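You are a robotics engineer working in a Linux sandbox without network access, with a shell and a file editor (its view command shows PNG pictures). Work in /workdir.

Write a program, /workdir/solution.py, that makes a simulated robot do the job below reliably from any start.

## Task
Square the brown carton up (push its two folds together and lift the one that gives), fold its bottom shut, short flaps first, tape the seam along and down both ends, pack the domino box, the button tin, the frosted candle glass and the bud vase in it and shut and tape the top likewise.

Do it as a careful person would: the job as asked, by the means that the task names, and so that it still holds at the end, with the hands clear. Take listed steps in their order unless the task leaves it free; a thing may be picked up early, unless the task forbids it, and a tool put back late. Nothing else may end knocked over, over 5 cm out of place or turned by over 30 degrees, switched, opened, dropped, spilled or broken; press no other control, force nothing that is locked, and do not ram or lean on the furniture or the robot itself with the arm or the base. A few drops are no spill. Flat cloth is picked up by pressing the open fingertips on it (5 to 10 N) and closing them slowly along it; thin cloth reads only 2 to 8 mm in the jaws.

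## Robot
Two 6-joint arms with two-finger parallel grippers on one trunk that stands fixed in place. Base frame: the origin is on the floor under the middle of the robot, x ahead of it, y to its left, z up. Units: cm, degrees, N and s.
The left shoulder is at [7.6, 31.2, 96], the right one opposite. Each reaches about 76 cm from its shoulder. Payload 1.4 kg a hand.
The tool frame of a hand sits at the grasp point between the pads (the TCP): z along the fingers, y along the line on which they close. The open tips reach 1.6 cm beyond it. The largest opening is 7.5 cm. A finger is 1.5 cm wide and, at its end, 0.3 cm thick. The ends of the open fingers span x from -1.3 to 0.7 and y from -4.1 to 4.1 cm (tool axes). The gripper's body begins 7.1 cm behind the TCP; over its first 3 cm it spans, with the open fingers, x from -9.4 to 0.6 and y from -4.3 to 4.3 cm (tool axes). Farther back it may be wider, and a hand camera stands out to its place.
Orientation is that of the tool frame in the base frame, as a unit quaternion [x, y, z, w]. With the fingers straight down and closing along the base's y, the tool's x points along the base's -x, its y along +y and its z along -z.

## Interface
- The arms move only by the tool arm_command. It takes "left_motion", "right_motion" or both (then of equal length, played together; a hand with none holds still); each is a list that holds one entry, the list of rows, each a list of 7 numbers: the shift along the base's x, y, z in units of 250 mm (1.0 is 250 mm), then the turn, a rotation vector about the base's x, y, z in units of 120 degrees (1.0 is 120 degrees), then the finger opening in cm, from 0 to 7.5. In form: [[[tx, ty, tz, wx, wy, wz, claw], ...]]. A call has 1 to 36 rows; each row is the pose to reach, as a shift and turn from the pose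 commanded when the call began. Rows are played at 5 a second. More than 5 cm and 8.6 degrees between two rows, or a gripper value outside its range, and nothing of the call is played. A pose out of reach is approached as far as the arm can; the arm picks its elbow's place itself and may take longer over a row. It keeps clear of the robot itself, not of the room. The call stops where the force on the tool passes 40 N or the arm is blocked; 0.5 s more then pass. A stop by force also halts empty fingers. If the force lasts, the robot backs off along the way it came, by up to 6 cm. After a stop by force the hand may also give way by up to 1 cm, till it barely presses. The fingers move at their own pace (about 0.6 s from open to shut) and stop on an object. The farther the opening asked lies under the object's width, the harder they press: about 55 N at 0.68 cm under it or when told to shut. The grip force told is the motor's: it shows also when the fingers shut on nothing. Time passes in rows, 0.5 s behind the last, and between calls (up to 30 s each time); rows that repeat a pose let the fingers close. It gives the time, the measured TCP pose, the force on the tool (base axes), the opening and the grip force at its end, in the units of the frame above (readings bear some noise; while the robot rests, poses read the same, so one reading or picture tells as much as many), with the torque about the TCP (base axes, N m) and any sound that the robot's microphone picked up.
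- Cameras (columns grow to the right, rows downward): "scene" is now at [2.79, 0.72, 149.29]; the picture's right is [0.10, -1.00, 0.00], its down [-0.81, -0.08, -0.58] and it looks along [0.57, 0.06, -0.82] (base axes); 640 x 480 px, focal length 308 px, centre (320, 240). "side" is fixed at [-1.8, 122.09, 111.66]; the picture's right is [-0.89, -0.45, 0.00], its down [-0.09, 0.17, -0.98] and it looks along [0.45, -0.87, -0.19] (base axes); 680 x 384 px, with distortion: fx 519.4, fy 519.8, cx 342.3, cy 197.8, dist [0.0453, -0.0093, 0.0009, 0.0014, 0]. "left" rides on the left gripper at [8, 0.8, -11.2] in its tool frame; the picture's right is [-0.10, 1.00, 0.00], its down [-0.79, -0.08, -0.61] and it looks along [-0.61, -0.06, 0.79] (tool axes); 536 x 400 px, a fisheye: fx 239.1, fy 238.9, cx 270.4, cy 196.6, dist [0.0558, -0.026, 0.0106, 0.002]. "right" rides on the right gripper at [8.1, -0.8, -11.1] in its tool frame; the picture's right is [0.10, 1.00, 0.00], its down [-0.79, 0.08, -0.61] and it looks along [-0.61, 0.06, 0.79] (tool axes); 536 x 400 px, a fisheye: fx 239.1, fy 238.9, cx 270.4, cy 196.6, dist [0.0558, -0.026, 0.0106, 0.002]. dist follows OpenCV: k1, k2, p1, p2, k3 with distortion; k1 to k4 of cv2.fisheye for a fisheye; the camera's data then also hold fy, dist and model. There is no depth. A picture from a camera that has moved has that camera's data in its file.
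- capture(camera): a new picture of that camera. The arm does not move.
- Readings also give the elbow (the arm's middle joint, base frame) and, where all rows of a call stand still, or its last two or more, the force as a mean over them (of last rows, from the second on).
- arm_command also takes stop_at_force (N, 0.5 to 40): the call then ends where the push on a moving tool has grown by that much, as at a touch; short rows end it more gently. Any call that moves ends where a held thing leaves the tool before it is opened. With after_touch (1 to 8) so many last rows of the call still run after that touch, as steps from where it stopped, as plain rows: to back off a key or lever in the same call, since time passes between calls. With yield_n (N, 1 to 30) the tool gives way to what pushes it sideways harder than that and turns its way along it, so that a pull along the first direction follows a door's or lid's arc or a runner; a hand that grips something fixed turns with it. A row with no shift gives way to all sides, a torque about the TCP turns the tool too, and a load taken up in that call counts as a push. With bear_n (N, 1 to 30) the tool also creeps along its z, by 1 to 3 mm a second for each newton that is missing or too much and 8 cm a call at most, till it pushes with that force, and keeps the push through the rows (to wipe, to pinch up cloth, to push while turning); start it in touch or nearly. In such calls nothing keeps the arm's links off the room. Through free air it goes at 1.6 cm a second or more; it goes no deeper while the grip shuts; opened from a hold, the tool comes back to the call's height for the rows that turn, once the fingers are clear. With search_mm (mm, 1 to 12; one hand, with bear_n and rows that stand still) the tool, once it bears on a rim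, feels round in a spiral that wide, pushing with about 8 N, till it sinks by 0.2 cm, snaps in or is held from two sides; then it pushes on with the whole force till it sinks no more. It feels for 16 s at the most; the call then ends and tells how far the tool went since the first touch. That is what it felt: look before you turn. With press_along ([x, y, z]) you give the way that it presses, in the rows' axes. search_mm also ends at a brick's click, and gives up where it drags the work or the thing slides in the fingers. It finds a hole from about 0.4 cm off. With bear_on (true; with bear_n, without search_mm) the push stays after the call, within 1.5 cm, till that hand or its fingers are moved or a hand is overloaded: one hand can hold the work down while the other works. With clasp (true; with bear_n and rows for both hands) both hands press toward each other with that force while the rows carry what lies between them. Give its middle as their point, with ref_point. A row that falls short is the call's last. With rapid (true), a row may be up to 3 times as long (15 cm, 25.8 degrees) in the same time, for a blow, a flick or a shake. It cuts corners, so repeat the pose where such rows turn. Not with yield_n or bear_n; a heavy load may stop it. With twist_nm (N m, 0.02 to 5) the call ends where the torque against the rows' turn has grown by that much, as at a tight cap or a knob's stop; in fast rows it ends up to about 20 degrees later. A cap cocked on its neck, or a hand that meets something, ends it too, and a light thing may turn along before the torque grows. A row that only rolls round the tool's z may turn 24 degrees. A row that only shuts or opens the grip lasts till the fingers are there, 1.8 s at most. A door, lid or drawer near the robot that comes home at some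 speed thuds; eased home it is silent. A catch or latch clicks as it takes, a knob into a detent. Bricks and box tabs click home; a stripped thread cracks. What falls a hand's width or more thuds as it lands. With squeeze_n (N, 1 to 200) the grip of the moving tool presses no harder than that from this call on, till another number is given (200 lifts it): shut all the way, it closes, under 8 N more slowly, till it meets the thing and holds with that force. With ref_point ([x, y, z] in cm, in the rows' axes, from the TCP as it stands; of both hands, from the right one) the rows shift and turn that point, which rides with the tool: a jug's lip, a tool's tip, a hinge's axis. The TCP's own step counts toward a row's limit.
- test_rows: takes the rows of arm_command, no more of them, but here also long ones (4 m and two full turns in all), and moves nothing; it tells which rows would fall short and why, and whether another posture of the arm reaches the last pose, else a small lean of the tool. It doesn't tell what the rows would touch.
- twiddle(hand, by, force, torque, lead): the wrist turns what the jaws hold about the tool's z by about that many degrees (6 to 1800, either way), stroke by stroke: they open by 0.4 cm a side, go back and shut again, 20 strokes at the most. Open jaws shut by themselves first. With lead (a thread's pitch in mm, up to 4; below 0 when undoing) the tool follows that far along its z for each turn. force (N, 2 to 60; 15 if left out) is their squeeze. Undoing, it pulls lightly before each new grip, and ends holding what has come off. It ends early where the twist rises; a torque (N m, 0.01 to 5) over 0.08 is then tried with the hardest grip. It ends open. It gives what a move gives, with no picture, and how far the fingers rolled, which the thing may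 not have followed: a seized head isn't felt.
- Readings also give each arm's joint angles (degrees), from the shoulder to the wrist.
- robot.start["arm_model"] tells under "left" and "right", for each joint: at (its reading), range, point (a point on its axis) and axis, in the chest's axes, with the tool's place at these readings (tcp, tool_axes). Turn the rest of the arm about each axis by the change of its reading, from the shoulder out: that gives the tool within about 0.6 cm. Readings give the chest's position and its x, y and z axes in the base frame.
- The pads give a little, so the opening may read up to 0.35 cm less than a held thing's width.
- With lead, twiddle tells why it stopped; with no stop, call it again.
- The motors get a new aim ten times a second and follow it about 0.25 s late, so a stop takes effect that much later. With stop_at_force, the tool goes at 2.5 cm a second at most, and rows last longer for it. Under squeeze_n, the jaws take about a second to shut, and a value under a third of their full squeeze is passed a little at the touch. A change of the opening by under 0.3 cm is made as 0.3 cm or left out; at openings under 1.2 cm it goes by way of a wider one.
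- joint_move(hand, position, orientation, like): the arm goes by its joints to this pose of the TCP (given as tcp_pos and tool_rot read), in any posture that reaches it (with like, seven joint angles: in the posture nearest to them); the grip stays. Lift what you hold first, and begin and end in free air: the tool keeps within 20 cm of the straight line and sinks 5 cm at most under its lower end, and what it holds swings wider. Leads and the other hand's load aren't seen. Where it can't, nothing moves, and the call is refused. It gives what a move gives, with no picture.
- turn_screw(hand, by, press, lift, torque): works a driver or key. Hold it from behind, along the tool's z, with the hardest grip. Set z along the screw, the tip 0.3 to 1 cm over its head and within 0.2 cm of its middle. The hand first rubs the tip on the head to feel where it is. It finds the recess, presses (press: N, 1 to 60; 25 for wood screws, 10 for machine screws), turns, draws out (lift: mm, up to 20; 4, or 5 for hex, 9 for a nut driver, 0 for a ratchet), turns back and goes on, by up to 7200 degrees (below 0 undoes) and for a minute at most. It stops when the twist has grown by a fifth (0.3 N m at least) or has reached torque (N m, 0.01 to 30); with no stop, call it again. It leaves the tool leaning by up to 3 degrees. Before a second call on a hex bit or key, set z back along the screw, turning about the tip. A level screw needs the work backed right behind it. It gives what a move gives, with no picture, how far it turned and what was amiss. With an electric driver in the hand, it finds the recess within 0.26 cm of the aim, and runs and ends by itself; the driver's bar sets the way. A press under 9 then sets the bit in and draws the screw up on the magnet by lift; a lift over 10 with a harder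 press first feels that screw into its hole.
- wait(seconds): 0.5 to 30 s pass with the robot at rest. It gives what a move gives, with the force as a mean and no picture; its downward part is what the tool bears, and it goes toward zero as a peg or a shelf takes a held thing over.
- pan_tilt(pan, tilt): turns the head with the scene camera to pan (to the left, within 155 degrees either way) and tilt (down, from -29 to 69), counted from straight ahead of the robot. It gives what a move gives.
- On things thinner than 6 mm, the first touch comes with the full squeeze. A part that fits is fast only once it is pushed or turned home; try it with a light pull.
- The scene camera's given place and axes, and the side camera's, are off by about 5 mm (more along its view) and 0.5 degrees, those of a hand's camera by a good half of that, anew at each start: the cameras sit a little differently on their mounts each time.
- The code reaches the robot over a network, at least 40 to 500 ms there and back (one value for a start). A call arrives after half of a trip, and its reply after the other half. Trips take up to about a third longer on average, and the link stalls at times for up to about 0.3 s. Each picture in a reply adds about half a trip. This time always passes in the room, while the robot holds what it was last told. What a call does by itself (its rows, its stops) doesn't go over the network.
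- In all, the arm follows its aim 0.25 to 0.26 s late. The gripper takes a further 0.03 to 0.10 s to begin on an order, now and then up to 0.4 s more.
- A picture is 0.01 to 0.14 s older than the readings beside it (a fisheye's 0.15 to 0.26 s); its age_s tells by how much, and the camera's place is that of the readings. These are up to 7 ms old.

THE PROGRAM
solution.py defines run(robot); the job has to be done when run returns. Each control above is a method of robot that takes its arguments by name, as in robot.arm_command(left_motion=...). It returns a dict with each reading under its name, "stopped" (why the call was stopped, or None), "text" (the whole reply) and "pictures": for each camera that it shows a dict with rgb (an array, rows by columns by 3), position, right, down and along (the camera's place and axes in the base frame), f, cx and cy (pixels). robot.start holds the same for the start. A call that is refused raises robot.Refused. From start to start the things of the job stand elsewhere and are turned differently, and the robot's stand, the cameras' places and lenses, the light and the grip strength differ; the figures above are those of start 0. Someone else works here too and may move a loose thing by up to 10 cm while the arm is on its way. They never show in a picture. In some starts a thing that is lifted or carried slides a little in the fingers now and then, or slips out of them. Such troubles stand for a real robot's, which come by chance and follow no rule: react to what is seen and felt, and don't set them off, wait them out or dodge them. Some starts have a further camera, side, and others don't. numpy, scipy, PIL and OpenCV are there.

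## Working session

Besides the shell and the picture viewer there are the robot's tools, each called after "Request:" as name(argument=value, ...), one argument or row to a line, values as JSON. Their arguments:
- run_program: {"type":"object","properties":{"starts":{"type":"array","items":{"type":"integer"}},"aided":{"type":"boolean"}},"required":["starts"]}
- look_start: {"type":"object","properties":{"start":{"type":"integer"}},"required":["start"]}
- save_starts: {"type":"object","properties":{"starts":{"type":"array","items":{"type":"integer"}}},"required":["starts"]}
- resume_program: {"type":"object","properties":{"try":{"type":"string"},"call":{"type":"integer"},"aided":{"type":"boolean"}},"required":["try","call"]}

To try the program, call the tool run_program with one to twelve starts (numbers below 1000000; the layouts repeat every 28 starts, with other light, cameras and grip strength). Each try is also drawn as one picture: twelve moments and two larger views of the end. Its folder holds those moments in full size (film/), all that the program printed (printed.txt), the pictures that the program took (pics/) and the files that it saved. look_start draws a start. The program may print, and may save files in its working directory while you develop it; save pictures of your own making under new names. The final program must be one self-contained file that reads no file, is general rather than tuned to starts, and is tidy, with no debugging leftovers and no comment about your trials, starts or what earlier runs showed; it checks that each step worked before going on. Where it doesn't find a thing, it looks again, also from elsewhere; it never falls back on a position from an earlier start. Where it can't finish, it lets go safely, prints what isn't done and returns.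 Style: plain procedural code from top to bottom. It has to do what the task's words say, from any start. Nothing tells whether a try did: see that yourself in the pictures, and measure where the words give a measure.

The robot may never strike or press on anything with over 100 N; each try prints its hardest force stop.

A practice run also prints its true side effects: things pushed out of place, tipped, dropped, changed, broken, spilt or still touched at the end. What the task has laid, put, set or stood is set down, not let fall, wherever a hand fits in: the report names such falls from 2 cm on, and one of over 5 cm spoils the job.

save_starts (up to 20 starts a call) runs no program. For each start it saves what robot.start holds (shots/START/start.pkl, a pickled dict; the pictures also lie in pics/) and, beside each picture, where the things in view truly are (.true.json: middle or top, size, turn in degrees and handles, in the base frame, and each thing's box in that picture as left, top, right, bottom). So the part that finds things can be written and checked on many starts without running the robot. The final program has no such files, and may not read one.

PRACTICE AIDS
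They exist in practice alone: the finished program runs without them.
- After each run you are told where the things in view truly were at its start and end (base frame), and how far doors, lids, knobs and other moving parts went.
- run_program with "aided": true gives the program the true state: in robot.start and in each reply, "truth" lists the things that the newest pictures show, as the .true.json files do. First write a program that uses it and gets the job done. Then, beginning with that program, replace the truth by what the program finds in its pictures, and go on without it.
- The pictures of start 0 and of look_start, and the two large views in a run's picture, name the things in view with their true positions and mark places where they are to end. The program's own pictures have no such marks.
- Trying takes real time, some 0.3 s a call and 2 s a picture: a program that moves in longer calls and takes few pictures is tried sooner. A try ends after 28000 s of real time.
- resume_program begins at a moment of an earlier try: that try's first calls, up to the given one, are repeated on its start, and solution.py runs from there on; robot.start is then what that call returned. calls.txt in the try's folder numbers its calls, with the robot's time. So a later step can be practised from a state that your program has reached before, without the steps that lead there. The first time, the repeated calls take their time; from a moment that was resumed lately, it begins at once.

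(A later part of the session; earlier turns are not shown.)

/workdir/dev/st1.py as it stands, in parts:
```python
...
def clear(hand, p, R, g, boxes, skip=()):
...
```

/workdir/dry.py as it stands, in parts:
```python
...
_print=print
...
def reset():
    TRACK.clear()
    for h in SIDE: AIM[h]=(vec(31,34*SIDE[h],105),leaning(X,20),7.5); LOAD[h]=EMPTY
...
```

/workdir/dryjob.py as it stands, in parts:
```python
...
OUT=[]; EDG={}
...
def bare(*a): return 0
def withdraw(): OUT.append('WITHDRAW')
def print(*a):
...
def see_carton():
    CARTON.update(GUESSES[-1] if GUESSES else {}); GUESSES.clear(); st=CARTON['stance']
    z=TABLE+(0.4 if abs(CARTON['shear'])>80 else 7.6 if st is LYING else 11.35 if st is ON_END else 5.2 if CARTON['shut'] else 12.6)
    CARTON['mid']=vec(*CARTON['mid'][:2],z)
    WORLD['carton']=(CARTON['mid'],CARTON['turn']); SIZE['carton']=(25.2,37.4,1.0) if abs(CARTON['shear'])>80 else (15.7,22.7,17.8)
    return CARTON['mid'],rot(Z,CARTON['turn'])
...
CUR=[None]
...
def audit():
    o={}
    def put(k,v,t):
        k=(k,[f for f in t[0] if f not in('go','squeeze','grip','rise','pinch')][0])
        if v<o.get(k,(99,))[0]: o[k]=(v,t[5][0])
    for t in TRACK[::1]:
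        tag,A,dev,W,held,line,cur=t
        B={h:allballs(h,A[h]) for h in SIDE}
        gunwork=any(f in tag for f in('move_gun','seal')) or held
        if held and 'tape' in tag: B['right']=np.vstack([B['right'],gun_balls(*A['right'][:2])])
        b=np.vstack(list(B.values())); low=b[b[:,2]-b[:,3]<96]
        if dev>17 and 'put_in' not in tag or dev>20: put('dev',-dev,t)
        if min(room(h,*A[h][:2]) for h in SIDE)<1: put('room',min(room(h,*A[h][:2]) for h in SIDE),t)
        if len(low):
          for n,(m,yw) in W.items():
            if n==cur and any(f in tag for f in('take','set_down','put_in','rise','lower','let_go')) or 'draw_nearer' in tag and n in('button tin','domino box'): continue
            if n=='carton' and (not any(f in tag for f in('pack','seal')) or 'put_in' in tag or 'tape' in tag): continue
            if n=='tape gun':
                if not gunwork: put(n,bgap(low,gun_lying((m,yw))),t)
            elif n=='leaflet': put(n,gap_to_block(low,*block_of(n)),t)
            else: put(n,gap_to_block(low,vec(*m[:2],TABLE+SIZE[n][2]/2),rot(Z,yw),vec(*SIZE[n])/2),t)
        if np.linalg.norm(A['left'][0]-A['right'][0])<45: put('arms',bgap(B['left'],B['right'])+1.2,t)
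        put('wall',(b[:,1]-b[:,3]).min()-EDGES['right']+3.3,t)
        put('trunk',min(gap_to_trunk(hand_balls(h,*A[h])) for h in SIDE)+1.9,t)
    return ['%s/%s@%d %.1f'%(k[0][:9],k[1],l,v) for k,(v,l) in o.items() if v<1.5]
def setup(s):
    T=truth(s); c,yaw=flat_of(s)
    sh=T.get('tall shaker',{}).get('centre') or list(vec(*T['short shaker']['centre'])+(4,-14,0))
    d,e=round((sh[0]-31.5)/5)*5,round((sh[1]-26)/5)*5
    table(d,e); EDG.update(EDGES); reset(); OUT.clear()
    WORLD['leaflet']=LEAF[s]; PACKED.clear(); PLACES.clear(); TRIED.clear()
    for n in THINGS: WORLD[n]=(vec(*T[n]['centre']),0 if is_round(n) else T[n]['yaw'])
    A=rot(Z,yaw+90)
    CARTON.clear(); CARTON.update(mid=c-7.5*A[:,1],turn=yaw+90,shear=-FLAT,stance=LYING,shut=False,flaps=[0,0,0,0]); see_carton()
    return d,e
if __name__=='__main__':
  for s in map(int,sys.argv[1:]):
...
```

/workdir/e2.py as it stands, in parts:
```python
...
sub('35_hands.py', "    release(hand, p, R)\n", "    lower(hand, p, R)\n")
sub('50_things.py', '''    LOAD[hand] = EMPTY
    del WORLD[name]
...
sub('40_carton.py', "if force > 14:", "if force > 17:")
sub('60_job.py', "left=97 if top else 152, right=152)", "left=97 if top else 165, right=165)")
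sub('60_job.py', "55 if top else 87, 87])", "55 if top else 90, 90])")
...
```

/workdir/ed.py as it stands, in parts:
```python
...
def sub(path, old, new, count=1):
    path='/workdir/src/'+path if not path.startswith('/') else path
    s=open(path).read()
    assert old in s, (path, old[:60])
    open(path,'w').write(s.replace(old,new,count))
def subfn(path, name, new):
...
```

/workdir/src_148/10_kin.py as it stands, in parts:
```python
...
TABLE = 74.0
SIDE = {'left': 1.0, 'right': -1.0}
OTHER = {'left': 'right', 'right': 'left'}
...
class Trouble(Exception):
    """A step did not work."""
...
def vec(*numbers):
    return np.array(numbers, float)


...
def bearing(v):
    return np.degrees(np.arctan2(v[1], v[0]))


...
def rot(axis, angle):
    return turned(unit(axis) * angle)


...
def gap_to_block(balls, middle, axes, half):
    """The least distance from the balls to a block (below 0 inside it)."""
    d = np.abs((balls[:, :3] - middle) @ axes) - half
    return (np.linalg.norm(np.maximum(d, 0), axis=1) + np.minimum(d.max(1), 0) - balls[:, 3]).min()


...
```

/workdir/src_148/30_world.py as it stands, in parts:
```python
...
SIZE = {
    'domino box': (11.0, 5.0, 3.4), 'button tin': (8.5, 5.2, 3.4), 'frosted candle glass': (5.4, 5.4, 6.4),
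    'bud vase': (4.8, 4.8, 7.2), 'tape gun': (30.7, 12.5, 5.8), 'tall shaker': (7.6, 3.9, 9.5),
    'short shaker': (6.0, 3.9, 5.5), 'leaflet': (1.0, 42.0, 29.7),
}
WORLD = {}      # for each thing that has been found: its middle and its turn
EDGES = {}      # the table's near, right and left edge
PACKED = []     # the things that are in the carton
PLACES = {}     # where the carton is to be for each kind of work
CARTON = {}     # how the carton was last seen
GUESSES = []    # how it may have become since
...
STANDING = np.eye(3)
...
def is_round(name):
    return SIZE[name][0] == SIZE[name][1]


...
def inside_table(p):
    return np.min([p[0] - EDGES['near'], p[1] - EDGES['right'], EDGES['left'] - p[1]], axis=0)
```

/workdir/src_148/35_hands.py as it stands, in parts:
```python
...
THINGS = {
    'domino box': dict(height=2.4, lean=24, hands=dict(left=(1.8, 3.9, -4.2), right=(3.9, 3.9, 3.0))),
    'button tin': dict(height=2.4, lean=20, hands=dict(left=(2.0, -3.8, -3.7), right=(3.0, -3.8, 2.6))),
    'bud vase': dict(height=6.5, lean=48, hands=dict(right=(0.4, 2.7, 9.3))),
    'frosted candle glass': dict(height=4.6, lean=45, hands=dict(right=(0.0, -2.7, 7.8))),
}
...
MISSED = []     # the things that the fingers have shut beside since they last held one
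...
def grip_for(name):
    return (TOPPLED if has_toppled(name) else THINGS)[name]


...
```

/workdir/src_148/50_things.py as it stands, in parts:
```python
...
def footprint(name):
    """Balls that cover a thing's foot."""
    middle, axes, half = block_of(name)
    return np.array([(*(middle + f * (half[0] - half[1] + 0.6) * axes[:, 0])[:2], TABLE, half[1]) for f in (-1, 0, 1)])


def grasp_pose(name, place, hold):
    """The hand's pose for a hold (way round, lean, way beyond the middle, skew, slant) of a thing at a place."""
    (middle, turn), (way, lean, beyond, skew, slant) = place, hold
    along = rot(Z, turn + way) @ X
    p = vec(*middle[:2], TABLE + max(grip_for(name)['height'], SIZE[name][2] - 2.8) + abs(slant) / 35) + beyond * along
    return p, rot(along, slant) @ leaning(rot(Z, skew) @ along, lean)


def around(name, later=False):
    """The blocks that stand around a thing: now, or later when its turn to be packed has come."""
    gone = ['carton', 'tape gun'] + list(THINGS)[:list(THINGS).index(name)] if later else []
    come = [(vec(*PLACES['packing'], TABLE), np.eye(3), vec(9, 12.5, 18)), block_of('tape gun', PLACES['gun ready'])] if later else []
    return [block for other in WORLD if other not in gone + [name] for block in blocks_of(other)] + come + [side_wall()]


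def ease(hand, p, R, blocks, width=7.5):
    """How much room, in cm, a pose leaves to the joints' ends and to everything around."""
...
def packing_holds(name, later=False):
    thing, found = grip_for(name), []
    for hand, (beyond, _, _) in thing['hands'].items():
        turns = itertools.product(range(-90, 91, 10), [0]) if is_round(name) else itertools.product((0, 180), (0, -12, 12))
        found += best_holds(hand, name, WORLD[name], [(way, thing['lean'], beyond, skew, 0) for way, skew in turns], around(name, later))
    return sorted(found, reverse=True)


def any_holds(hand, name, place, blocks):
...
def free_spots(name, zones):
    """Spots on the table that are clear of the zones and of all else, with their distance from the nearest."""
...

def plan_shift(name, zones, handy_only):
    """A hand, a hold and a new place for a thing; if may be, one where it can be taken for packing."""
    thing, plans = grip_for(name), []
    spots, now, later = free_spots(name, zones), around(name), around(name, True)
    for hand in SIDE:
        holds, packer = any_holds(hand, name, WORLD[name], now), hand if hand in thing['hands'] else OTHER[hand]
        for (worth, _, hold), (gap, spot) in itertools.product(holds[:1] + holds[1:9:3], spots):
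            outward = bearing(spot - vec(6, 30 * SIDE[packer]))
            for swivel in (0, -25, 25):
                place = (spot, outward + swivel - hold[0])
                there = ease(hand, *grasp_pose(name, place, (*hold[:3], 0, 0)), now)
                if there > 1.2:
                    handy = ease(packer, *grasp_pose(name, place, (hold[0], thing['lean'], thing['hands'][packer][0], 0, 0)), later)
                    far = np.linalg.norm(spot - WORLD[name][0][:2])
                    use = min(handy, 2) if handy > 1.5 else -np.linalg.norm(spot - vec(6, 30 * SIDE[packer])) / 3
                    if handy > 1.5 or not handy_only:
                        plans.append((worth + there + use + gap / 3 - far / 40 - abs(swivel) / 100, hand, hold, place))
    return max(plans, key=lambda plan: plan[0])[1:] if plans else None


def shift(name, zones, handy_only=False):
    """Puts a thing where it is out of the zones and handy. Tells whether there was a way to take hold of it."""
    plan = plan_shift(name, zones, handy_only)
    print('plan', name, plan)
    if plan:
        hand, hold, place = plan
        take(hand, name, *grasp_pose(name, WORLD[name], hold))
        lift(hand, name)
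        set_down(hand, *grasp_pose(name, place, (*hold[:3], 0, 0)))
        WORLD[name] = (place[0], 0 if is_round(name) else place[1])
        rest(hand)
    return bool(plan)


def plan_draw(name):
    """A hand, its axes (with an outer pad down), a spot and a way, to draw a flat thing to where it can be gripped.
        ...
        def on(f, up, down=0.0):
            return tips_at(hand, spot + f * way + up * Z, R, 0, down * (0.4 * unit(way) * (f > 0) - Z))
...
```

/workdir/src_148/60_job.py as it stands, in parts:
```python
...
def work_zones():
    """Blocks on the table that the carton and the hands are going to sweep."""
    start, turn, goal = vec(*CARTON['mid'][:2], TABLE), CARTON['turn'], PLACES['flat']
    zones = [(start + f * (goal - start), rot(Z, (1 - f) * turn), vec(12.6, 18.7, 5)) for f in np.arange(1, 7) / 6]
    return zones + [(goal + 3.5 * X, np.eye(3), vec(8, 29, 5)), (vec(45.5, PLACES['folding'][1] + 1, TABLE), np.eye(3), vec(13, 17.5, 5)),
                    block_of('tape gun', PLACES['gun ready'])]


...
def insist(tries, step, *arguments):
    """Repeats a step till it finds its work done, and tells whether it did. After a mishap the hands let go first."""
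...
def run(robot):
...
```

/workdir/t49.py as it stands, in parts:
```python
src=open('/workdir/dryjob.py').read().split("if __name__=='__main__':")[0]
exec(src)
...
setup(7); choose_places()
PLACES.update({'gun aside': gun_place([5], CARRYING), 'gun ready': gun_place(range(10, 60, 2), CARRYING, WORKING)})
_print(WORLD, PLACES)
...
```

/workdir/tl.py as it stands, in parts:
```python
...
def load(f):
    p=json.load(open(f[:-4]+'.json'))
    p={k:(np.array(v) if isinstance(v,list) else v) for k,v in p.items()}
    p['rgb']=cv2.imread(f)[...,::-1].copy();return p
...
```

```bash
cd /workdir; nproc; cat dry.py | head -70; cat py; cat > mc.py <<'EOF'
"""Planning-only Monte Carlo: ./py mc.py seeds0 seeds1 [layouts]"""
src=open('/workdir/dryjob.py').read().split("if __name__=='__main__':")[0]
exec(src)
import time, multiprocessing as mp
TRUE={}; S={}
def move(*a,**k): pass
def rest(*a): pass
def rise(*a): pass
def swing(*a): return []
def lift(*a): pass
def lower(*a): pass
def drag(*a): pass
def after_slip(): pass
def see():
    for n,(m,t) in TRUE.items():
        if n not in PACKED: WORLD[n]=(m+S['bias']+S['r'].normal(0,0.2,2),0 if is_round(n) else t+S['r'].normal(0,1.5))
def look(*a): see()
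def look_for(*a): EDGES.update(EDG); see()
def take(hand,name,p,R):
    CUR[0]=name; r=S['r']
    if name==S['victim']:
        S['victim']=None; m,t=TRUE[name]
        for _ in range(40):
            q=m+r.uniform(4,10)*(rot(Z,r.uniform(0,360))@X)[:2]; tt=t+r.uniform(-20,20); WORLD[name]=(q,tt); f=footprint(name)
            if min(gap_to_block(f,*b) for b in around(name))>1.5 and inside_table(q)>6 and min(np.hypot(q[0]-6,q[1]-30),np.hypot(q[0]-6,q[1]+30))<70:
                TRUE[name]=(q,tt); OUT.append('moved:'+name[:4]); raise Trouble('')
def set_down(hand,p,R):
    OUT.append(hand[0]+':'+CUR[0][:4])
_shift=shift
def shift(name,*a,**k):
    ok=_shift(name,*a,**k)
    if ok: TRUE[name]=(WORLD[name][0][:2]+S['r'].normal(0,0.6,2),WORLD[name][1]+S['r'].normal(0,4))
    return ok
_draw=draw_nearer
def draw_nearer(name,*a):
    m,t=TRUE[name]; w=WORLD[name][0][:2]; ok=_draw(name,*a)
    if ok: TRUE[name]=(m+(WORLD[name][0][:2]-w)*S['r'].uniform(0.7,1),t+S['r'].normal(0,5))
    return ok
def put_in(hand,name,mid,A):
    del WORLD[name]; PACKED.append(name)
def open_carton(w):
    for n in THINGS:
        WORLD[n]=TRUE[n]
        g=min(gap_to_block(footprint(n),*z) for z in work_zones())
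        if g<-0.7: OUT.append('INZONE:%s %.1f'%(n[:4],g))
    CARTON.update(stance=STANDING,shear=0,shut=True,mid=PLACES['packing']+S['r'].normal(0,1.0,2)+(0.5,-0.5),turn=S['r'].normal(0,3)); GUESSES.clear(); see_carton()
    WORLD['tape gun']=PLACES['gun ready']; OUT.append('||')
    return True
def shut_short_flaps(a): return True
shut_long_flaps=seal=shut_short_flaps
def turn_over(): return True
def print(*a):
    if a and isinstance(a[0],str) and a[0].startswith('Not'): OUT.append('FAIL '+a[0][:40])
def one(job):
    s,seed=job; r=np.random.default_rng(1000*seed+s); setup(s); MISSED.clear(); GUESSES.clear()
    S.update(r=r,bias=r.normal(0,0.3,2),victim=list(THINGS)[r.integers(4)] if seed%2 else None)
    for k in EDG: EDG[k]+=r.normal(0,0.3)
    for n in ('tall shaker','short shaker','leaflet'): WORLD[n]=(WORLD[n][0][:2]+S['bias']+r.normal(0,0.3,2),WORLD[n][1])
    TRUE.clear(); TRUE.update({n:(WORLD[n][0][:2],WORLD[n][1]) for n in THINGS}); t=time.time()
    run(None)
    return s,seed,list(OUT),{n[:4]:(*np.round(TRUE[n][0]).tolist(),round(TRUE[n][1])) for n in THINGS if n not in PACKED},time.time()-t
if __name__=='__main__':
    a,b=map(int,sys.argv[1:3]); L=list(map(int,sys.argv[3:])) or range(28)
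    res=mp.Pool(mp.cpu_count()).map(one,[(s,k) for s in L for k in range(a,b)],1)
    for s,seed,o,left,t in res:
        if any(x.startswith(('FAIL','INZ')) for x in o) or len(sys.argv)>3: _print(s,seed,*[x for x in o if x!='WITHDRAW'],left)
    for par in (0,1):
        R=[r for r in res if r[1]%2==par]
        if R: _print('disturbed' if par else 'plain',sum(any(x.startswith('FAIL') for x in r[2]) for r in R),'/',len(R),'moves',np.mean([sum(':' in x for x in r[2]) for r in R]).round(2),'time',np.mean([r[4] for r in R]).round(1))
EOF
time ./py mc.py 0 2 7
```

```text
2
"""kinematic dry run: perfect robot, records gaps"""
import glob,sys,inspect
from tl import truth,flat_of
exec(''.join(open(f).read() for f in sorted(glob.glob('/workdir/src/*.py'))))
np.set_printoptions(suppress=True,linewidth=200,precision=1)
_print=print
def nop(*a,**k): pass
angles=body=tell=mark=roll_log=snap=settle=print=nop
def true_aside(*a): return 0
TRACK=[]
def loaded(hand,p,R,push,at=None): return p,R
def pose(hand): return AIM[hand][:2]
def opening(hand): return max(AIM[hand][2],0.3)
def move(left=None,right=None,speed=20.,turn=38.,**how):
    tag=[f.function for f in inspect.stack(0)[1:5]]
    line=[f.lineno for f in inspect.stack(0)[1:3]]
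    ways={h:w if isinstance(w,list) else [w] for h,w in (('left',left),('right',right)) if w}
    for k in range(max(map(len,ways.values()))):
        start=dict(AIM); goal={h:w[min(k,len(w)-1)] for h,w in ways.items()}
        n=int(max(rows_apart(start[h],goal[h],2.5,8) for h in ways)+.999) or 1
        for f in np.arange(1,n+1)/n:
            dev=0
            for h in ways:
                p,R=between(start[h],goal[h],f); Q=reachable(h,p,R); AIM[h]=(p,Q,goal[h][2])
                dev=max(dev,np.linalg.norm(rotvec(Q@R.T)))
            TRACK.append((tag,dict(AIM),dev,dict(WORLD),LOAD['right'][0]>5,line))
    return 'rip'
def gun_balls(p,R):
    pts=[(4.2+2.3*cos(a),0.9+2.3*sin(a),0,2.9) for a in range(0,360,45)]+[(u,-1.72,-0.7,1.8) for u in (-13.5,-11,-8,-5,-2)]
    pts+=[(14.1,-5.1,w,1.3) for w in (-1.7,0,1.7)]+[(12.9,-2.6,w,0.8) for w in (-1.7,1.7)]+[(10,-3,w,1.5) for w in (-1.7,1.5)]
    b=np.array(pts); b[:,:3]=p+(b[:,:3]-HANDLE)@(R@WORKING[1].T).T
    return b
def gun_lying(place):
    return gun_balls(*gun_grasp(place,*WORKING))
def allballs(h,P): return np.vstack([hand_balls(h,*P[:2],P[2]),arm_balls(h,*P[:2])])
def bgap(a,b): return float((np.linalg.norm(a[:,None,:3]-b[None,:,:3],axis=2)-a[:,None,3]-b[None,:,3]).min())
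def reset():
    TRACK.clear()
    for h in SIDE: AIM[h]=(vec(31,34*SIDE[h],105),leaning(X,20),7.5); LOAD[h]=EMPTY
def table(d,e):
    WORLD.clear()
    WORLD.update({'tall shaker':(vec(31.5+d,26+e),-81),'short shaker':(vec(27.5+d,40+e),-101),'tape gun':(vec(39.9+d,-40.8+e),6)})
    EDGES.update(near=18+d,right=-62+e,left=58+e,foot=63+d)
def rate(gun=False,lim=5,where=False):
    o={}
    def put(k,v,line):
        if k not in o or v<o[k][0]: o[k]=(v,line)
    for tag,A,dev,W,held,line in TRACK:
        B={h:allballs(h,A[h]) for h in SIDE}
        if held and gun: B['right']=np.vstack([B['right'],gun_balls(*A['right'][:2])])
        b=np.vstack(list(B.values()))
        put('-dev',-dev,line); put('room',min(room(h,*A[h][:2]) for h in SIDE)+1.9,line)
        put('shaker',min(gap_to_block(b,*block_of(n)) for n in WORLD if 'shaker' in n),line)
        k=(b[:,2]<101)&(abs(b[:,1])<30)
        if k.any(): put('leaf',(((EDGES['foot']-b[k,0])*cos(30)+(b[k,2]-74)*sin(30))-b[k,3]).min(),line)
        if not gun: put('gun',bgap(b,gun_lying(W['tape gun'])),line)
        put('arms',bgap(B['left'],B['right']),line)
        put('trunk',min(gap_to_trunk(hand_balls(h,*A[h])) for h in SIDE),line)
    return ' '.join('%s %.1f%s'%(k,v,'@%d'%l[0] if where else '') for k,(v,l) in o.items() if v<(lim if k!='-dev' else -1))
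#!/bin/bash
cd /workdir; PYTHONPATH=$PYTHONPATH:/workdir exec python "$@"
7 0 r:fros l:domi r:bud  || draw:butt draw:butt draw:butt draw:butt draw:butt draw:butt r:butt {}
7 1 r:fros l:domi moved:bud  || draw:butt draw:butt l:butt {}
plain 0 / 1 moves 10.0 time 153.6
disturbed 0 / 1 moves 6.0 time 54.9
real	2m34.218s
user	3m28.006s
sys	0m0.092s
```

```bash
cd /workdir; export OMP_NUM_THREADS=1 OPENBLAS_NUM_THREADS=1; time ./py mc.py 0 4 $(seq 0 27) > mc0.txt 2>&1; cat mc0.txt | cut -c1-200
```

```text
Still running in the background as job /tmp/bash_jobs.1000/4ee6c6e16cdf (pid 9315).
```

```bash
cd /workdir; sed -n 60,182p src/10_kin.py
```

```text
def rotvec(R):
    return Rotation.from_matrix(R).as_rotvec(degrees=True)


def frame(z, x):
    """Tool axes with the fingers along z and the camera side as near to x as may be."""
    z = unit(z)
    x = unit(x - z * np.dot(x, z))
    return np.column_stack([x, np.cross(z, x), z])


def leaning(toward, lean):
    """Tool axes with the fingers down, but pointing toward this side by lean; the camera is on the other side."""
    return frame(toward * sin(lean) - Z * cos(lean), -toward)


# ---------------------------------------------------------------- the arms

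LOW = vec(-148, -88, 2, -88, 2, -118)
HIGH = vec(173, 118, 175, 88, 178, 118)
STIFFNESS = vec(80, 80, 80, 10, 10, 10)
# How far the readings are off: the joints' zeros, the arm's root, and the camera's shift and turn on its mount.
FLAWS = {name: np.zeros(15) for name in ('left', 'right', 'scene')}
FLAWLESS = np.zeros(15)


def joints_for(hand, p, R):
    """The six joint readings of a pose, and the degrees left to the nearest joint's end (below 0: out of reach)."""
    s, flaws = SIDE[hand], FLAWS[hand]
    w = p - 16.63 * R[:, 2] - 4.4 * R[:, 0] - vec(6, 30 * s, 96) - flaws[6:9]
    pan = bearing(w)
    A = rot(Z, -pan) @ R
    pitch = bearing((A[2, 2], A[0, 2])) % 360
    lean = np.degrees(np.arcsin(np.clip(A[1, 2], -1, 1)))
    out, up = np.hypot(w[0], w[1]) - 2 - 7.4 * sin(pitch), w[2] - 7.4 * cos(pitch)
    stretch = (out ** 2 + up ** 2 - 26.4 ** 2 - 25.224 ** 2) / (2 * 26.4 * 25.224)
    bend = np.degrees(np.arccos(np.clip(stretch, -1, 1)))
    shoulder = bearing((up, out)) - bearing((26.4 + 25.224 * cos(bend), 25.224 * sin(bend)))
    elbow = bend + 13.76
    roll = bearing(((rot(Y, pitch) @ rot(X, -lean)).T @ A)[:, 0])
    q = vec(-s * pan, shoulder, elbow, pitch - shoulder - elbow, 90 + s * lean, -s * roll) - flaws[:6]
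    return q, min((q - LOW).min(), (HIGH - q).min(), bend - 10 if stretch < 1 else -10 - 100 * (stretch - 1))


def chain(hand, q, flaws=None):
    """The tool's place and axes at these joint readings, with a point on each joint's axis and that axis."""
    s, flaws = SIDE[hand], FLAWS[hand] if flaws is None else flaws
    p, R = vec(6, 30 * s, 96) + flaws[6:9], np.eye(3)
    links = (((0, 0, 0), -s * Z, 0), ((2, 0, 0), Y, 0), ((0, 0, 26.4), Y, 90), ((24.5, 0, 6), Y, 90),
             ((0, 0, -7.4), s * X, 90), ((0, 0, 0), s * Z, 0))
    points, axes = [], []
    for (shift, axis, zero), angle in zip(links, q + flaws[:6]):
        p = p + R @ shift
        points.append(p)
        axes.append(R @ axis)
        R = R @ turned(axis * (angle - zero))
    return p + R @ vec(-4.4, 0, -16.63), R @ DOWN, np.array(points), np.array(axes)


def room(hand, p, R):
    return joints_for(hand, p, R)[1]


def reachable(hand, p, R, margin=3.0):
    """The tool's axes, turned as little as is needed for the arm to reach p."""
    for _ in range(30):
        if room(hand, p, R) >= margin:
            break
        R = max((rot(axis, d) @ R for axis in (X, Y, Z) for d in (-1.5, 1.5)), key=lambda Q: room(hand, p, Q))
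    return R


def bending(hand, q, push, at):
    """How far the soft joints give when a point of the tool pushes with this force."""
    p, R, points, axes = chain(hand, q)
    return np.degrees(np.cross(axes, (p + R @ at - points) / 100) @ push / STIFFNESS)


def loaded(hand, p, R, push, at=(0, 0, 1.3)):
    """The pose to ask for so that the arm rests at p, R while a point of the tool pushes with this force."""
    q = joints_for(hand, p, R)[0]
    return chain(hand, q + bending(hand, q, push, at))[:2]


def tips_at(hand, tip, R, opening, push=(0, 0, 0)):
    """The pose that puts the point between the fingertips at tip, pushing with this force."""
    R = reachable(hand, tip - 1.5 * R[:, 2], R, 5)
    return (*loaded(hand, tip - 1.5 * R[:, 2], R, push), opening)


def hand_balls(hand, p, R, opening):
    """Balls (x, y, z, radius) that fill the fingers, the hand, its camera and the wrist."""
    balls = []
    for z, back, half in ((1.3, -0.7, 0.2), (0.2, -1.8, 0.35), (-1.2, -3.0, 0.55), (-2.8, -4.4, 0.75),
                          (-4.4, -6.0, 0.95), (-6.0, -8.3, 1.15)):
        for x in np.linspace(0.6 - half, back, int(2 - back / 1.3)):
            balls += [(x, s * (opening / 2 + half), z, half) for s in (1, -1)]
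    balls += [(x, y, -8.0, 0.95) for x in np.linspace(-8.6, -0.2, 6) for y in np.linspace(-3.5, 3.5, 5)]
    balls += [(-4.4, 0, z, 3.0) for z in (-11, -13, -15, -17.5)] + [(-8.2, 0, -9.6, 1.5)]
    balls += [(x, 0.6 * SIDE[hand], -11.8, 0.6) for x in (0, 1.5, 3, 4.5, 6)] + [(8.4, 0.8 * SIDE[hand], -11.8, 1.9)]
    balls = np.array(balls)
    balls[:, :3] = p + balls[:, :3] @ R.T
    return balls


def arm_balls(hand, p, R):
    """Balls that fill the wrist motor and the two long links."""
    _, _, points, axes = chain(hand, joints_for(hand, p, R)[0])
    balls = [(*(points[4] + SIDE[hand] * d * axes[4]), 4.0) for d in (0.0, 4.0, 8.0)]
    for a, b in ((3, 2), (2, 1)):
        balls += [(*(points[a] + f * (points[b] - points[a])), 4.5) for f in np.linspace(0, 1, 7)]
    return np.array(balls)


def gap_to_block(balls, middle, axes, half):
    """The least distance from the balls to a block (below 0 inside it)."""
    d = np.abs((balls[:, :3] - middle) @ axes) - half
    return (np.linalg.norm(np.maximum(d, 0), axis=1) + np.minimum(d.max(1), 0) - balls[:, 3]).min()


def gap_to_trunk(balls):
    return (np.maximum(balls[:, 0] - 16.5, balls[:, 2] - 91.5) - balls[:, 3]).min()
```

```bash
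cd /workdir; cat mc0.txt | sed 's/ {}//; s/draw:/D/g; s/domi/d/g; s/butt/t/g; s/fros/g/g; s/bud /v/g; s/moved:/M/g; s/://g' | cut -c1-160 | awk '{k=$1; $1="";$2=""; a[k]=a[k] " ;" $0} END{for(i=0;i<28;i++) print i, a[i]}'; tail -2 mc0.txt
```

```text
0  ;  rg lt || ;  Mg rg lt || ;  rg lt || ;  rg lt || Md ld
1  ;  ld rv rg lt || ;  ld Mv rv rg lt || ;  ld rv rg lt || ;  ld rv rg Mt lt ||
2  ;  ld lt rv rg || ;  ld lt rv Mg || ;  ld lt rv rg || ;  ld lt rv Mg ||
3  ;  ld rv rg || ;  ld rv rg || Mt ;  ld rv rg || ;  ld Mv rv rg ||
4  ;  lt rv rg ld || ;  lt rv rg Md ld || ;  lt rv rg ld || ;  lt rv Mg rg ld ||
5  ;  ld rv || ;  ld Mv || ;  ld rv || lg ;  Md rv ||
6  ;  ld lt rv rg || ;  ld lt Mv rg || ;  ld lt rg || ;  ld Mt rv rg || ld
7  ;  rg ld rv || Dt Dt Dt Dt Dt Dt rt ;  rg ld Mv || Dt Dt lt ;  rg ld Dt rv || Dt rt ;  ld rg Mv || Dt lt
8  ;  rg rv Dt || rt ;  rg Mv rv Dt Dt lt || ;  rg rv Dt lt || ;  rg Mv rv Dt || rt
9  ;  rv ld lt || ;  rv ld Mt lt || ;  rv ld lt || ;  rv ld lt || Mg
10  ;  rg ld rv Dt || rt ;  rg Md ld rv Dt || rt ;  rg ld rv Dt || rt ;  rg Md ld rv Dt || rt
11  ;  rv ld lt || ;  rv ld Mt lt || ;  rv ld lt || ;  Mv ld lt rv ||
12  ;  lt ld || ;  lt Md ld || ;  lt ld || ;  lt Md ld rv ||
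13  ;  ld ld lt rg || ;  ld lt Mg || ;  ld lt rg || ;  ld lt rg || Mv
14  ;  lt rv rg || ;  lt rv Mg rg || ;  lt rv rg || ;  lt rv Mg rg ||
15  ;  lt rv rg || ;  Mt lt rv rg || ;  lt rv rg || ;  lt rv rg || Md
16  ;  lt rv rg || ;  lt rv rg || Md ;  lt rv rg || ;  lt rv Mg rg ||
17  ;  rv rg || ;  Mv rv rg || ;  rv rg || ;  rv rg || Md
18  ;  rv rg ld || ;  Mg rv rg ld lt || ;  rv rg ld || ;  Mv rg ld ||
19  ;  lt || ;  Mt lt || ;  lt || ;  lt || Mg
20  ;  lt lt rg || ;  Mt lt lg || ;  lt rg || ;  lt rg || Md
21  ;  ld lt rv rg || ;  Md lt rv rg lt || lt ;  ld lt rv rg || ;  ld lt rv Mg || lt
22  ;  lt rv rg || ;  lt Mv rv rg || ;  lt rv rg || ;  Mt lt rv rg ||
23  ;  lt rv || ;  lt Mv rv || ;  lt rv rg || ;  Mt lt rv ||
24  ;  rg lt || ;  lt rg || Md ;  lt rg || ;  lt Mg rg ||
25  ;  rv rg ld || ;  rv rg ld || Mt lt ;  rv rg ld || ;  rv rv rg Md ||
26  ;  rg lt || ;  rg lt || Mv rv ;  rg lt || ;  rg Mt lt lt || ld
27  ;  rv ld lt lt rg || ;  rv ld Mt lt rg || ;  rv ld lt lt rg || ;  rv ld lt Mg ||
plain 0 / 56 moves 3.23 time 14.6
disturbed 0 / 56 moves 4.04 time 15.5
```

```bash
cd /workdir; export OMP_NUM_THREADS=1; cat > t49.py <<'EOF'
exec(open('/workdir/mc.py').read().split("\nif __name__=='__main__':")[0])
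import pickle,copy
_prepare=prepare; ST=[]
class Stop(Exception): pass
def prepare(name):
    r=_prepare(name)
    if name=='button tin' and r is True:
        ST.append(copy.deepcopy({k:globals()[k] for k in ('WORLD','EDGES','PLACES','CARTON','SIZE')})); raise Stop
    if name=='bud vase': raise Stop
    return r
for job in ((7,0),(7,2),(8,0),(10,0)):
    try: one(job)
    except Stop: pass
pickle.dump(ST,open('st.pkl','wb'))
EOF
./py t49.py
cat > t50.py <<'EOF'
exec(open('/workdir/mc.py').read().split("\nif __name__=='__main__':")[0])
import pickle
n='button tin'
for st in pickle.load(open('st.pkl','rb')):
    for k,v in st.items(): globals()[k].clear(); globals()[k].update(v)
    _print({k[:6]:(np.round(v[0][:2]).tolist(),round(v[1])) for k,v in WORLD.items()})
    _print('now',[len(any_holds(h,n,WORLD[n],around(n))) for h in SIDE],'later',[len(any_holds(h,n,WORLD[n],around(n,True))) for h in SIDE])
    sp={tuple(s):g for g,s in free_spots(n,work_zones())}
    for x in np.arange(69,26,-2.0): _print('%2d'%x,''.join('%d'%max(sp[x,y],0) if (x,y) in sp else '|' if y==0 else '.' for y in np.arange(56,-57,-2.0)))
    pl=plan_shift(n,work_zones(),False); _print(pl)
    if pl: _print('later there',[len(any_holds(h,n,pl[2],around(n,True))) for h in SIDE])
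    else: _print('draw',plan_draw(n))
EOF
./py t50.py
```

```text
{'tall s': ([47.0, 16.0], -81), 'short ': ([42.0, 30.0], -101), 'tape g': ([50.0, -57.0], 5), 'leafle': ([83.0, -11.0], 0), 'domino': ([58.0, 28.0], -29), 'button': ([70.0, 1.0], 32), 'bud va': ([73.0, -19.0], 0), 'froste': ([67.0, -41.0], 0), 'carton': ([48.0, -18.0], 0)}
now [0, 1] later [0, 0]
69 ............................|............................
67 ........35430.....034.......|.............220............
65 ........3532.......022000...|............................
63 ........342.................|............................
61 ........330.................|............................
59 ........32..................|............................
57 ........30..................|............................
55 ........3.........0.........|............................
53 ........3...................|............................
51 ........32..................|............................
49 ........32..................|............................
47 ........30..................|............................
45 ........3...................|............................
43 ........2...................|............................
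41 ........2...................|............................
39 ............................|............................
37 ............................|............................
35 ............................|............................
33 ............................|............................
31 ............................|............................
29 ............................|............................
27 ............................|............................
None
draw ('left', array([[-0.4, -0.5,  0.7],
       [-0.9,  0.2, -0.3],
       [-0. , -0.8, -0.6]]), array([72.9,  0.3, 77.4]), array([-4.,  0.,  0.]))
{'tall s': ([47.0, 17.0], -81), 'short ': ([42.0, 30.0], -101), 'tape g': ([50.0, -57.0], 5), 'leafle': ([83.0, -11.0], 0), 'domino': ([60.0, 28.0], -22), 'button': ([68.0, -0.0], 32), 'bud va': ([73.0, -19.0], 0), 'froste': ([67.0, -40.0], 0), 'carton': ([48.0, -18.0], 0)}
now [0, 6] later [0, 0]
69 ............................|............................
67 .......0342........03.......|.............220............
65 .......0342........022000...|............................
63 .......0330........0........|............................
61 .......032..................|............................
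59 .......030..................|............................
57 .......03.........0.........|............................
55 .......03.........0.........|............................
53 .......032..................|............................
51 .......0332.................|............................
49 .......032..................|............................
47 .......030..................|............................
45 .......03...................|............................
43 .......02...................|............................
41 .......02...................|............................
39 .......00...................|............................
37 ............................|............................
35 ............................|............................
33 ............................|............................
31 ............................|............................
29 ............................|............................
27 ............................|............................
None
draw ('left', array([[-0.4, -0.6,  0.6],
       [-0.9,  0.3, -0.3],
       [ 0. , -0.7, -0.7]]), array([68.6,  2.1, 77.4]), array([-2. , -3.5,  0. ]))
{'tall s': ([46.0, 21.0], -81), 'short ': ([42.0, 35.0], -101), 'tape g': ([50.0, -52.0], 5), 'leafle': ([82.0, -12.0], 4), 'domino': ([53.0, 36.0], 165), 'button': ([66.0, -3.0], 65), 'bud va': ([66.0, -18.0], 0), 'froste': ([67.0, -37.0], 0), 'carton': ([48.0, -14.0], 0)}
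now [0, 7] later [0, 2]
69 ............................|............................
67 ......354444556665433.......|............00..............
65 .....033222233455420........|............................
63 .....032.....024530.........|............................
61 .....02.......0342..........|............................
59 .....02........242..........|............................
57 .....00........242..........|............................
55 .....0.........232..........|............................
53 .....0.........00...........|............................
51 .....0......................|............................
49 .....0......................|............................
47 .....0......................|............................
45 .....0......................|............................
43 .....00.....................|............................
41 .....00.....................|............................
39 .....00.....................|............................
37 ............................|............................
35 ............................|............................
33 ............................|............................
31 ............................|............................
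29 ............................|............................
27 ............................|............................
None
draw ('left', array([[-0.5, -0.6,  0.6],
       [-0.9,  0.3, -0.3],
       [-0. , -0.7, -0.7]]), array([66.6, -0.6, 77.4]), array([-1. , -3.9,  0. ]))
{'tall s': ([46.0, 21.0], -81), 'short ': ([42.0, 35.0], -101), 'tape g': ([50.0, -52.0], 5), 'leafle': ([78.0, -10.0], 3), 'domino': ([62.0, 28.0], -188), 'button': ([67.0, -4.0], -138), 'bud va': ([66.0, -21.0], 0), 'froste': ([66.0, -34.0], 0), 'carton': ([48.0, -13.0], 0)}
now [0, 18] later [0, 3]
69 ............................|............................
67 ......46530........23.......|............................
65 .....24653.........0........|............................
63 .....24642........0.........|............................
61 .....24642..................|............................
59 .....24642..................|............................
57 .....24642..................|............................
55 .....24642..................|............................
53 .....245430.................|............................
51 .....24322200...............|............................
49 .....232....................|............................
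47 .....22.....................|............................
45 .....22.....................|............................
43 .....22.....................|............................
41 .....20.....................|............................
39 .....00.....................|............................
37 ............................|............................
35 ............................|............................
33 ............................|............................
31 ............................|............................
29 ............................|............................
27 ............................|............................
None
draw ('left', array([[-0.5, -0.6,  0.6],
       [-0.9,  0.3, -0.3],
       [-0. , -0.7, -0.7]]), array([67.2, -1.6, 77.4]), array([-1. , -3.9,  0. ]))
```

```bash
cd /workdir; export OMP_NUM_THREADS=1; grep -n "SIZE\['carton'\]" src/*; ls runs/148_start315/pics | grep scene.png | tail -42 | tr '\n' ' '; sed -n 1,12p seeall.py; cat ns.py | head -30; cat > t50.py <<'EOF'
exec(open('/workdir/mc.py').read().split("\nif __name__=='__main__':")[0])
import pickle
n='button tin'
st=pickle.load(open('st.pkl','rb'))[1]
for k,v in st.items(): globals()[k].clear(); globals()[k].update(v)
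del WORLD['domino box']
WORLD.update({'bud vase':(vec(67.5,-19.4),0),'frosted candle glass':(vec(68.1,-39.6),0),n:(vec(68.8,-2),30),'carton':(vec(43.9,-6),-2.5)})
for size in ((15.7,22.7,17.8),(17.5,24,17.8)):
    SIZE['carton']=size
    for skip in (None,'bud vase','frosted candle glass','carton','leaflet'):
        W=dict(WORLD); WORLD.pop(skip,None)
        _print(size,skip,[len(any_holds(h,n,WORLD[n],around(n))) for h in SIDE])
        WORLD.update(W)
    _print(plan_draw(n))
EOF
./py t50.py
```

```text
src/32_vision.py:274:    SIZE['carton'] = tuple(np.ptp(corners, axis=0))
450_scene.png 461_scene.png 462_scene.png 463_scene.png 486_scene.png 487_scene.png 488_scene.png 497_scene.png 498_scene.png 499_scene.png 516_scene.png 517_scene.png 518_scene.png 521_scene.png 522_scene.png 523_scene.png 526_scene.png 527_scene.png 528_scene.png 531_scene.png 532_scene.png 533_scene.png 536_scene.png 537_scene.png 538_scene.png 541_scene.png 542_scene.png 543_scene.png 546_scene.png 547_scene.png 548_scene.png 551_scene.png 552_scene.png 553_scene.png 556_scene.png 557_scene.png 558_scene.png 561_scene.png 562_scene.png 563_scene.png 566_scene.png 583_scene.png import sys
from ev import *
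import ns,os
# scores of look() on the first pictures of runs, and on the start pictures
_ft=ns.find_thing; S={}
def ft(pic,name):
    r=_ft(pic,name); S[name]=r; return r
ns.find_thing=ft; ns.print=lambda *a:None
def one(raw,T,tag):
    for d in (WORLD,EDGES,CARTON,PLACES,GREEN): d.clear()
    PACKED.clear(); OFFSET[:]=0; S.clear()
    ns.picture=lambda c: read_picture('scene',raw)
"""offline namespace with the current src"""
import glob,json,pickle
exec(''.join(open(f).read() for f in sorted(glob.glob('/workdir/src/*.py'))))
from tl import rdir,load,pics,bgr,gam,pin,rec,truth,flat_of,mont
np.set_printoptions(suppress=True,linewidth=200,precision=2)
def rpose(r,h): return vec(*r[h+'_tcp_pos']),Rotation.from_quat(r[h+'_tool_rot']).as_matrix()
def gun_balls(p,R):
    pts=[(4.2+2.3*cos(a),0.9+2.3*sin(a),0,2.9) for a in range(0,360,45)]+[(u,-1.72,-0.7,1.8) for u in (-13.5,-11,-8,-5,-2)]
    pts+=[(14.1,-5.1,w,1.3) for w in (-1.7,0,1.7)]+[(12.9,-2.6,w,0.8) for w in (-1.7,1.7)]+[(10,-3,w,1.5) for w in (-1.7,1.5)]
    b=np.array(pts); b[:,:3]=p+(b[:,:3]-HANDLE)@(R@WORKING[1].T).T
    return b
def balls(h,P): return np.vstack([hand_balls(h,*P[:2],P[2]),arm_balls(h,*P[:2])])
def bgap(a,b): return float((np.linalg.norm(a[:,None,:3]-b[None,:,:3],axis=2)-a[:,None,3]-b[None,:,3]).min())
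(15.7, 22.7, 17.8) None [0, 0]
(15.7, 22.7, 17.8) bud vase [0, 0]
(15.7, 22.7, 17.8) frosted candle glass [0, 0]
(15.7, 22.7, 17.8) carton [1, 24]
(15.7, 22.7, 17.8) leaflet [0, 0]
None
(17.5, 24, 17.8) None [0, 0]
(17.5, 24, 17.8) bud vase [0, 0]
(17.5, 24, 17.8) frosted candle glass [0, 0]
(17.5, 24, 17.8) carton [1, 24]
(17.5, 24, 17.8) leaflet [0, 0]
None
```

```bash
cd /workdir; export OMP_NUM_THREADS=1; cat > t50.py <<'EOF'
exec(open('/workdir/mc.py').read().split("\nif __name__=='__main__':")[0])
import pickle
n='button tin'
for st in pickle.load(open('st.pkl','rb')):
    for k,v in st.items(): globals()[k].clear(); globals()[k].update(v)
    _print('----',WORLD[n]); now=around(n); zs=work_zones()
    holds=any_holds('right',n,WORLD[n],now); out=[]
    for (w,_,hold),(g,spot) in itertools.product(holds[:1]+holds[1:9:3],[s for s in free_spots(n,[]) if s[1][1]>-12]+[(9,WORLD[n][0][:2])]):
        ow=bearing(spot-vec(6,30))
        for sw in (0,25,45):
            place=(spot,ow+sw-hold[0]); th=ease('right',*grasp_pose(n,place,(*hold[:3],0,0)),now)
            if th>1.2: out.append((len(any_holds('left',n,place,now)),round(th,1),round(g,1),spot.round().tolist(),sw,hold))
    for o in sorted(out,reverse=True)[:5]: _print('relay',*o)
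    (middle,turn)=WORLD[n]; top=vec(*middle[:2],77.4)
    for heading in range(75,196,15):
        row=[]
        for far in range(2,25,2):
            way=far*rot(Z,heading)@X
            if min(gap_to_block(footprint(n)+vec(*way,0),*b) for b in now)<0.9: break
            if far%4==0: row.append(len(any_holds('left',n,(top+way,turn),now)))
        _print('draw',heading,row)
EOF
./py t50.py
```

```text
---- (array([70.3,  0.9]), 32.36713493972908)
relay 124 2.1 -2.2 [41.0, 8.0] 45 (0, 52, -2.25, 12, -14)
relay 86 2.1 -2.2 [41.0, 8.0] 0 (0, 52, -2.25, 12, -14)
relay 84 2.1 -2.2 [41.0, 8.0] 25 (0, 52, -2.25, 12, -14)
relay 72 1.4 3.1 [59.0, 8.0] 25 (0, 52, -2.25, 12, -14)
relay 68 1.8 6 [61.0, 12.0] 45 (0, 52, -2.25, 12, -14)
draw 75 [0, 3, 5, 6, 7, 1]
draw 90 [2, 10, 19, 28, 33, 21]
draw 105 [2, 18, 38, 49, 5]
draw 120 [4, 23, 55, 52]
draw 135 [3, 27, 68, 78, 46]
draw 150 [4]
draw 165 [4]
draw 180 [3]
draw 195 [2]
---- (array([67.9, -0.4]), 32.22989276837388)
relay 168 2.1 -2.4 [39.0, 8.0] 45 (0, 52, 0, 12, -14)
relay 168 2.1 -2.4 [39.0, 8.0] 45 (0, 52, -2.25, 22, -14)
relay 168 2.1 -2.4 [39.0, 8.0] 45 (0, 52, -2.25, 12, -14)
relay 162 2.1 -2.4 [39.0, 10.0] 45 (0, 52, 0, 12, -14)
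relay 162 2.1 -2.4 [39.0, 10.0] 45 (0, 52, -2.25, 22, -14)
draw 75 [1, 8, 12, 14, 14, 11]
draw 90 [3, 14, 29, 36, 11]
draw 105 [5, 24, 53, 46, 23]
draw 120 [5, 32, 74, 64, 42, 16]
draw 135 []
draw 150 []
draw 165 []
draw 180 []
draw 195 []
---- (array([66.3, -2.6]), 65.22987024076087)
relay 152 2.0 -2.3 [39.0, 12.0] 45 (0, 42, 2.25, -22, -14)
relay 152 2.0 -2.3 [39.0, 12.0] 45 (0, 42, 0, -12, -14)
relay 152 2.0 -2.3 [39.0, 12.0] 45 (0, 42, -2.25, -22, 0)
relay 143 2.0 -2.3 [39.0, 14.0] 45 (0, 42, 0, -12, -14)
relay 143 2.0 -2.3 [39.0, 14.0] 45 (0, 42, -2.25, -22, 0)
draw 75 [0, 0, 0, 0, 0, 3]
draw 90 [0, 0, 2, 4, 15, 25]
draw 105 [0]
draw 120 []
draw 135 []
draw 150 []
draw 165 []
draw 180 []
draw 195 []
---- (array([67.1, -4.2]), -137.7618896335456)
relay 167 2.1 -2.5 [39.0, 12.0] 45 (180, 52, 0, 12, -14)
relay 167 2.0 -2.5 [39.0, 12.0] 45 (180, 42, -2.25, 0, 0)
relay 167 2.0 -2.5 [39.0, 12.0] 45 (180, 42, -2.25, 0, -14)
relay 167 2.0 -2.5 [39.0, 12.0] 45 (180, 42, -2.25, -12, 0)
relay 159 2.1 -2.5 [39.0, 14.0] 45 (180, 52, 0, 12, -14)
draw 75 [0, 0, 1, 2, 7, 9]
draw 90 [0, 2, 5, 15, 34, 26]
draw 105 [0]
draw 120 []
draw 135 []
draw 150 []
draw 165 []
draw 180 []
draw 195 []
```

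```bash
cd /workdir; export OMP_NUM_THREADS=1; cat > e_tmp.py <<'EOF'
from ed import *
subfn('50_things.py','plan_shift','''def plan_shift(name, zones, handy_only):
    """A hand, a hold and a new place for a thing: where it can be taken for packing, or else nearer to a hand that can pack it."""
    thing, plans = grip_for(name), []
    spots, now, later = free_spots(name, zones), around(name), around(name, True)
    for hand in SIDE:
        holds = any_holds(hand, name, WORLD[name], now)
        for (worth, _, hold), (gap, spot), packer in itertools.product(holds[:1] + holds[1:9:3], spots, thing['hands']):
            outward = spot - vec(6, 30 * SIDE[packer])
            effort = np.linalg.norm(spot - WORLD[name][0][:2]) / 40 + 5 * (packer != hand and hand in thing['hands'])
            for swivel in (0, -25, 25):
                place = (spot, bearing(outward) + swivel - hold[0])
                there = ease(hand, *grasp_pose(name, place, (*hold[:3], 0, 0)), now)
                if there > 1.2:
                    handy = ease(packer, *grasp_pose(name, place, (hold[0], thing['lean'], thing['hands'][packer][0], 0, 0)), later)
                    use = min(handy, 2) if handy > 1.5 else -np.linalg.norm(outward) / 3
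                    if handy > 1.5 or not handy_only:
                        plans.append((worth + there + use + gap / 3 - effort - abs(swivel) / 100, hand, hold, place))
    return max(plans, key=lambda plan: plan[0])[1:] if plans else None
''')
EOF
python e_tmp.py; grep -n "OTHER" src/* | head; cat > t50.py <<'EOF'
exec(open('/workdir/mc.py').read().split("\nif __name__=='__main__':")[0])
import pickle
n='button tin'
for st in pickle.load(open('st.pkl','rb')):
    for k,v in st.items(): globals()[k].clear(); globals()[k].update(v)
    _print('----',WORLD[n])
    for k in range(3):
        pl=plan_shift(n,work_zones(),False); _print(pl)
        if not pl: break
        WORLD[n]=pl[2]; _print('later there',[len(any_holds(h,n,pl[2],around(n,True))) for h in SIDE],bool(packing_holds(n,True)))
        if packing_holds(n,True): break
EOF
./py t50.py
```

```text
src/10_kin.py:15:OTHER = {'left': 'right', 'right': 'left'}
src/40_carton.py:125:                OTHER[hand]: backing(force, max(ahead, 24))}, speed=6); angles()
src/40_carton.py:203:    other, (root, out), wall = OTHER[hand], hinge(mid, A, side), hinge(mid, A, -side)
---- (array([70.3,  0.9]), 32.36713493972908)
None
---- (array([67.9, -0.4]), 32.22989276837388)
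None
---- (array([66.3, -2.6]), 65.22987024076087)
None
---- (array([67.1, -4.2]), -137.7618896335456)
None
```

```bash
cd /workdir; export OMP_NUM_THREADS=1; cp src_148/50_things.py src/; cat > e_tmp.py <<'EOF'
from ed import *
f='50_things.py'
sub(f,'''def plan_shift(name, zones, handy_only):
    """A hand, a hold and a new place for a thing; if may be, one where it can be taken for packing."""''',
'''def plan_shift(name, zones, handy_only, toward):
    """A hand, a hold and a new place for a thing; if may be, one where it can be taken for packing, else near that hand."""''')
sub(f,'''        holds, packer = any_holds(hand, name, WORLD[name], now), hand if hand in thing['hands'] else OTHER[hand]
''','''        holds, packer = any_holds(hand, name, WORLD[name], now), toward or (hand if hand in thing['hands'] else OTHER[hand])
''')
sub(f,'def shift(name, zones, handy_only=False):','def shift(name, zones, handy_only=False, toward=None):')
sub(f,'plan = plan_shift(name, zones, handy_only)','plan = plan_shift(name, zones, handy_only, toward)')
subfn(f,'free_up','''def pass_on(name, zones, hand):
    """Lays a thing down for the moment where this hand can take it over, provided that the hand has a place for it."""
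    has_place = any(gap > 2 and np.linalg.norm(spot - vec(6, 30 * SIDE[hand])) < 58 for gap, spot in free_spots(name, zones))
    return has_place and hand in grip_for(name)['hands'] and shift(name, [], toward=hand)


def free_up(name, zones):
    """For a thing that cannot be shifted: passes it on. If no hand can grip it, moves off a neighbour, or else slides it."""
    middle, idle = WORLD[name][0][:2], [hand for hand in SIDE if not any_holds(hand, name, WORLD[name], around(name))]
    if len(idle) < 2:
        return any(pass_on(name, zones, hand) for hand in idle)
    near = (vec(*middle, TABLE) - 3 * X, np.eye(3), vec(14, 14, 5))
    apart = sorted((np.linalg.norm(WORLD[other][0][:2] - middle), other) for other in THINGS if other in WORLD and other != name)
    return any(shift(other, zones + [near]) for far, other in apart if far < 13) or draw_nearer(name)
''')
subfn('60_job.py','prepare','''def prepare(name):
    """While the carton is still flat: puts a thing where it can be taken for packing, or at least gripped once the carton stands."""
    after_slip()
    look_for(name)
    if packing_holds(name, later=True):
        return True
    can_wait = sum(len(any_holds(hand, name, WORLD[name], around(name, later=True))) for hand in SIDE) > 8
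    return not shift(name, work_zones(), handy_only=True) and (can_wait or not free_up(name, work_zones()))
''')
EOF
python e_tmp.py;  cat > t50.py <<'EOF'
exec(open('/workdir/mc.py').read().split("\nif __name__=='__main__':")[0])
import pickle
n='button tin'
def print(*a):
    if a[0] in('plan','draw'): _print(*a)
for st in pickle.load(open('st.pkl','rb')):
    for k,v in st.items(): globals()[k].clear(); globals()[k].update(v)
    _print('----',WORLD[n]); EDG.update(EDGES); reset()
    S.update(r=np.random.default_rng(0),bias=vec(0,0),victim=None); TRUE.update({k:(WORLD[k][0][:2],WORLD[k][1]) for k in THINGS})
    insist(8,prepare,n); _print('room'); insist(6,make_room)
    _print('later there',[len(any_holds(h,n,WORLD[n],around(n,True))) for h in SIDE],bool(packing_holds(n,True)))
EOF
./py t50.py
```

```text
---- (array([70.3,  0.9]), 32.36713493972908)
plan button tin None
plan button tin ('right', (0, 52, -2.25, 12, -14), (array([41.,  8.]), np.float64(-32.15229514128234)))
plan button tin ('left', (0, 52, -2.25, 0, 0), (array([55., 40.]), np.float64(11.534620653644716)))
room
later there [145, 0] True
---- (array([67.9, -0.4]), 32.22989276837388)
plan button tin None
plan button tin ('right', (0, 42, -2.25, 0, -14), (array([39., 16.]), np.float64(2.0112831979193615)))
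plan button tin ('left', (0, 52, 0, 0, 0), (array([51., 40.]), np.float64(12.528807709151511)))
room
later there [176, 0] True
---- (array([66.3, -2.6]), 65.22987024076087)
plan button tin None
plan button tin ('right', (0, 42, -2.25, -22, 0), (array([39., 14.]), np.float64(-0.8663567940945178)))
plan button tin ('left', (0, 30, -2.25, 0, 0), (array([59., 24.]), np.float64(-31.458816378718655)))
room
later there [121, 0] True
---- (array([67.1, -4.2]), -137.7618896335456)
plan button tin None
plan button tin ('right', (180, 42, -2.25, 0, 0), (array([41., 12.]), np.float64(-182.21611155730747)))
plan button tin ('left', (180, 52, 0, 0, 0), (array([55., 42.]), np.float64(-191.23921488820875)))
room
later there [165, 0] True
```

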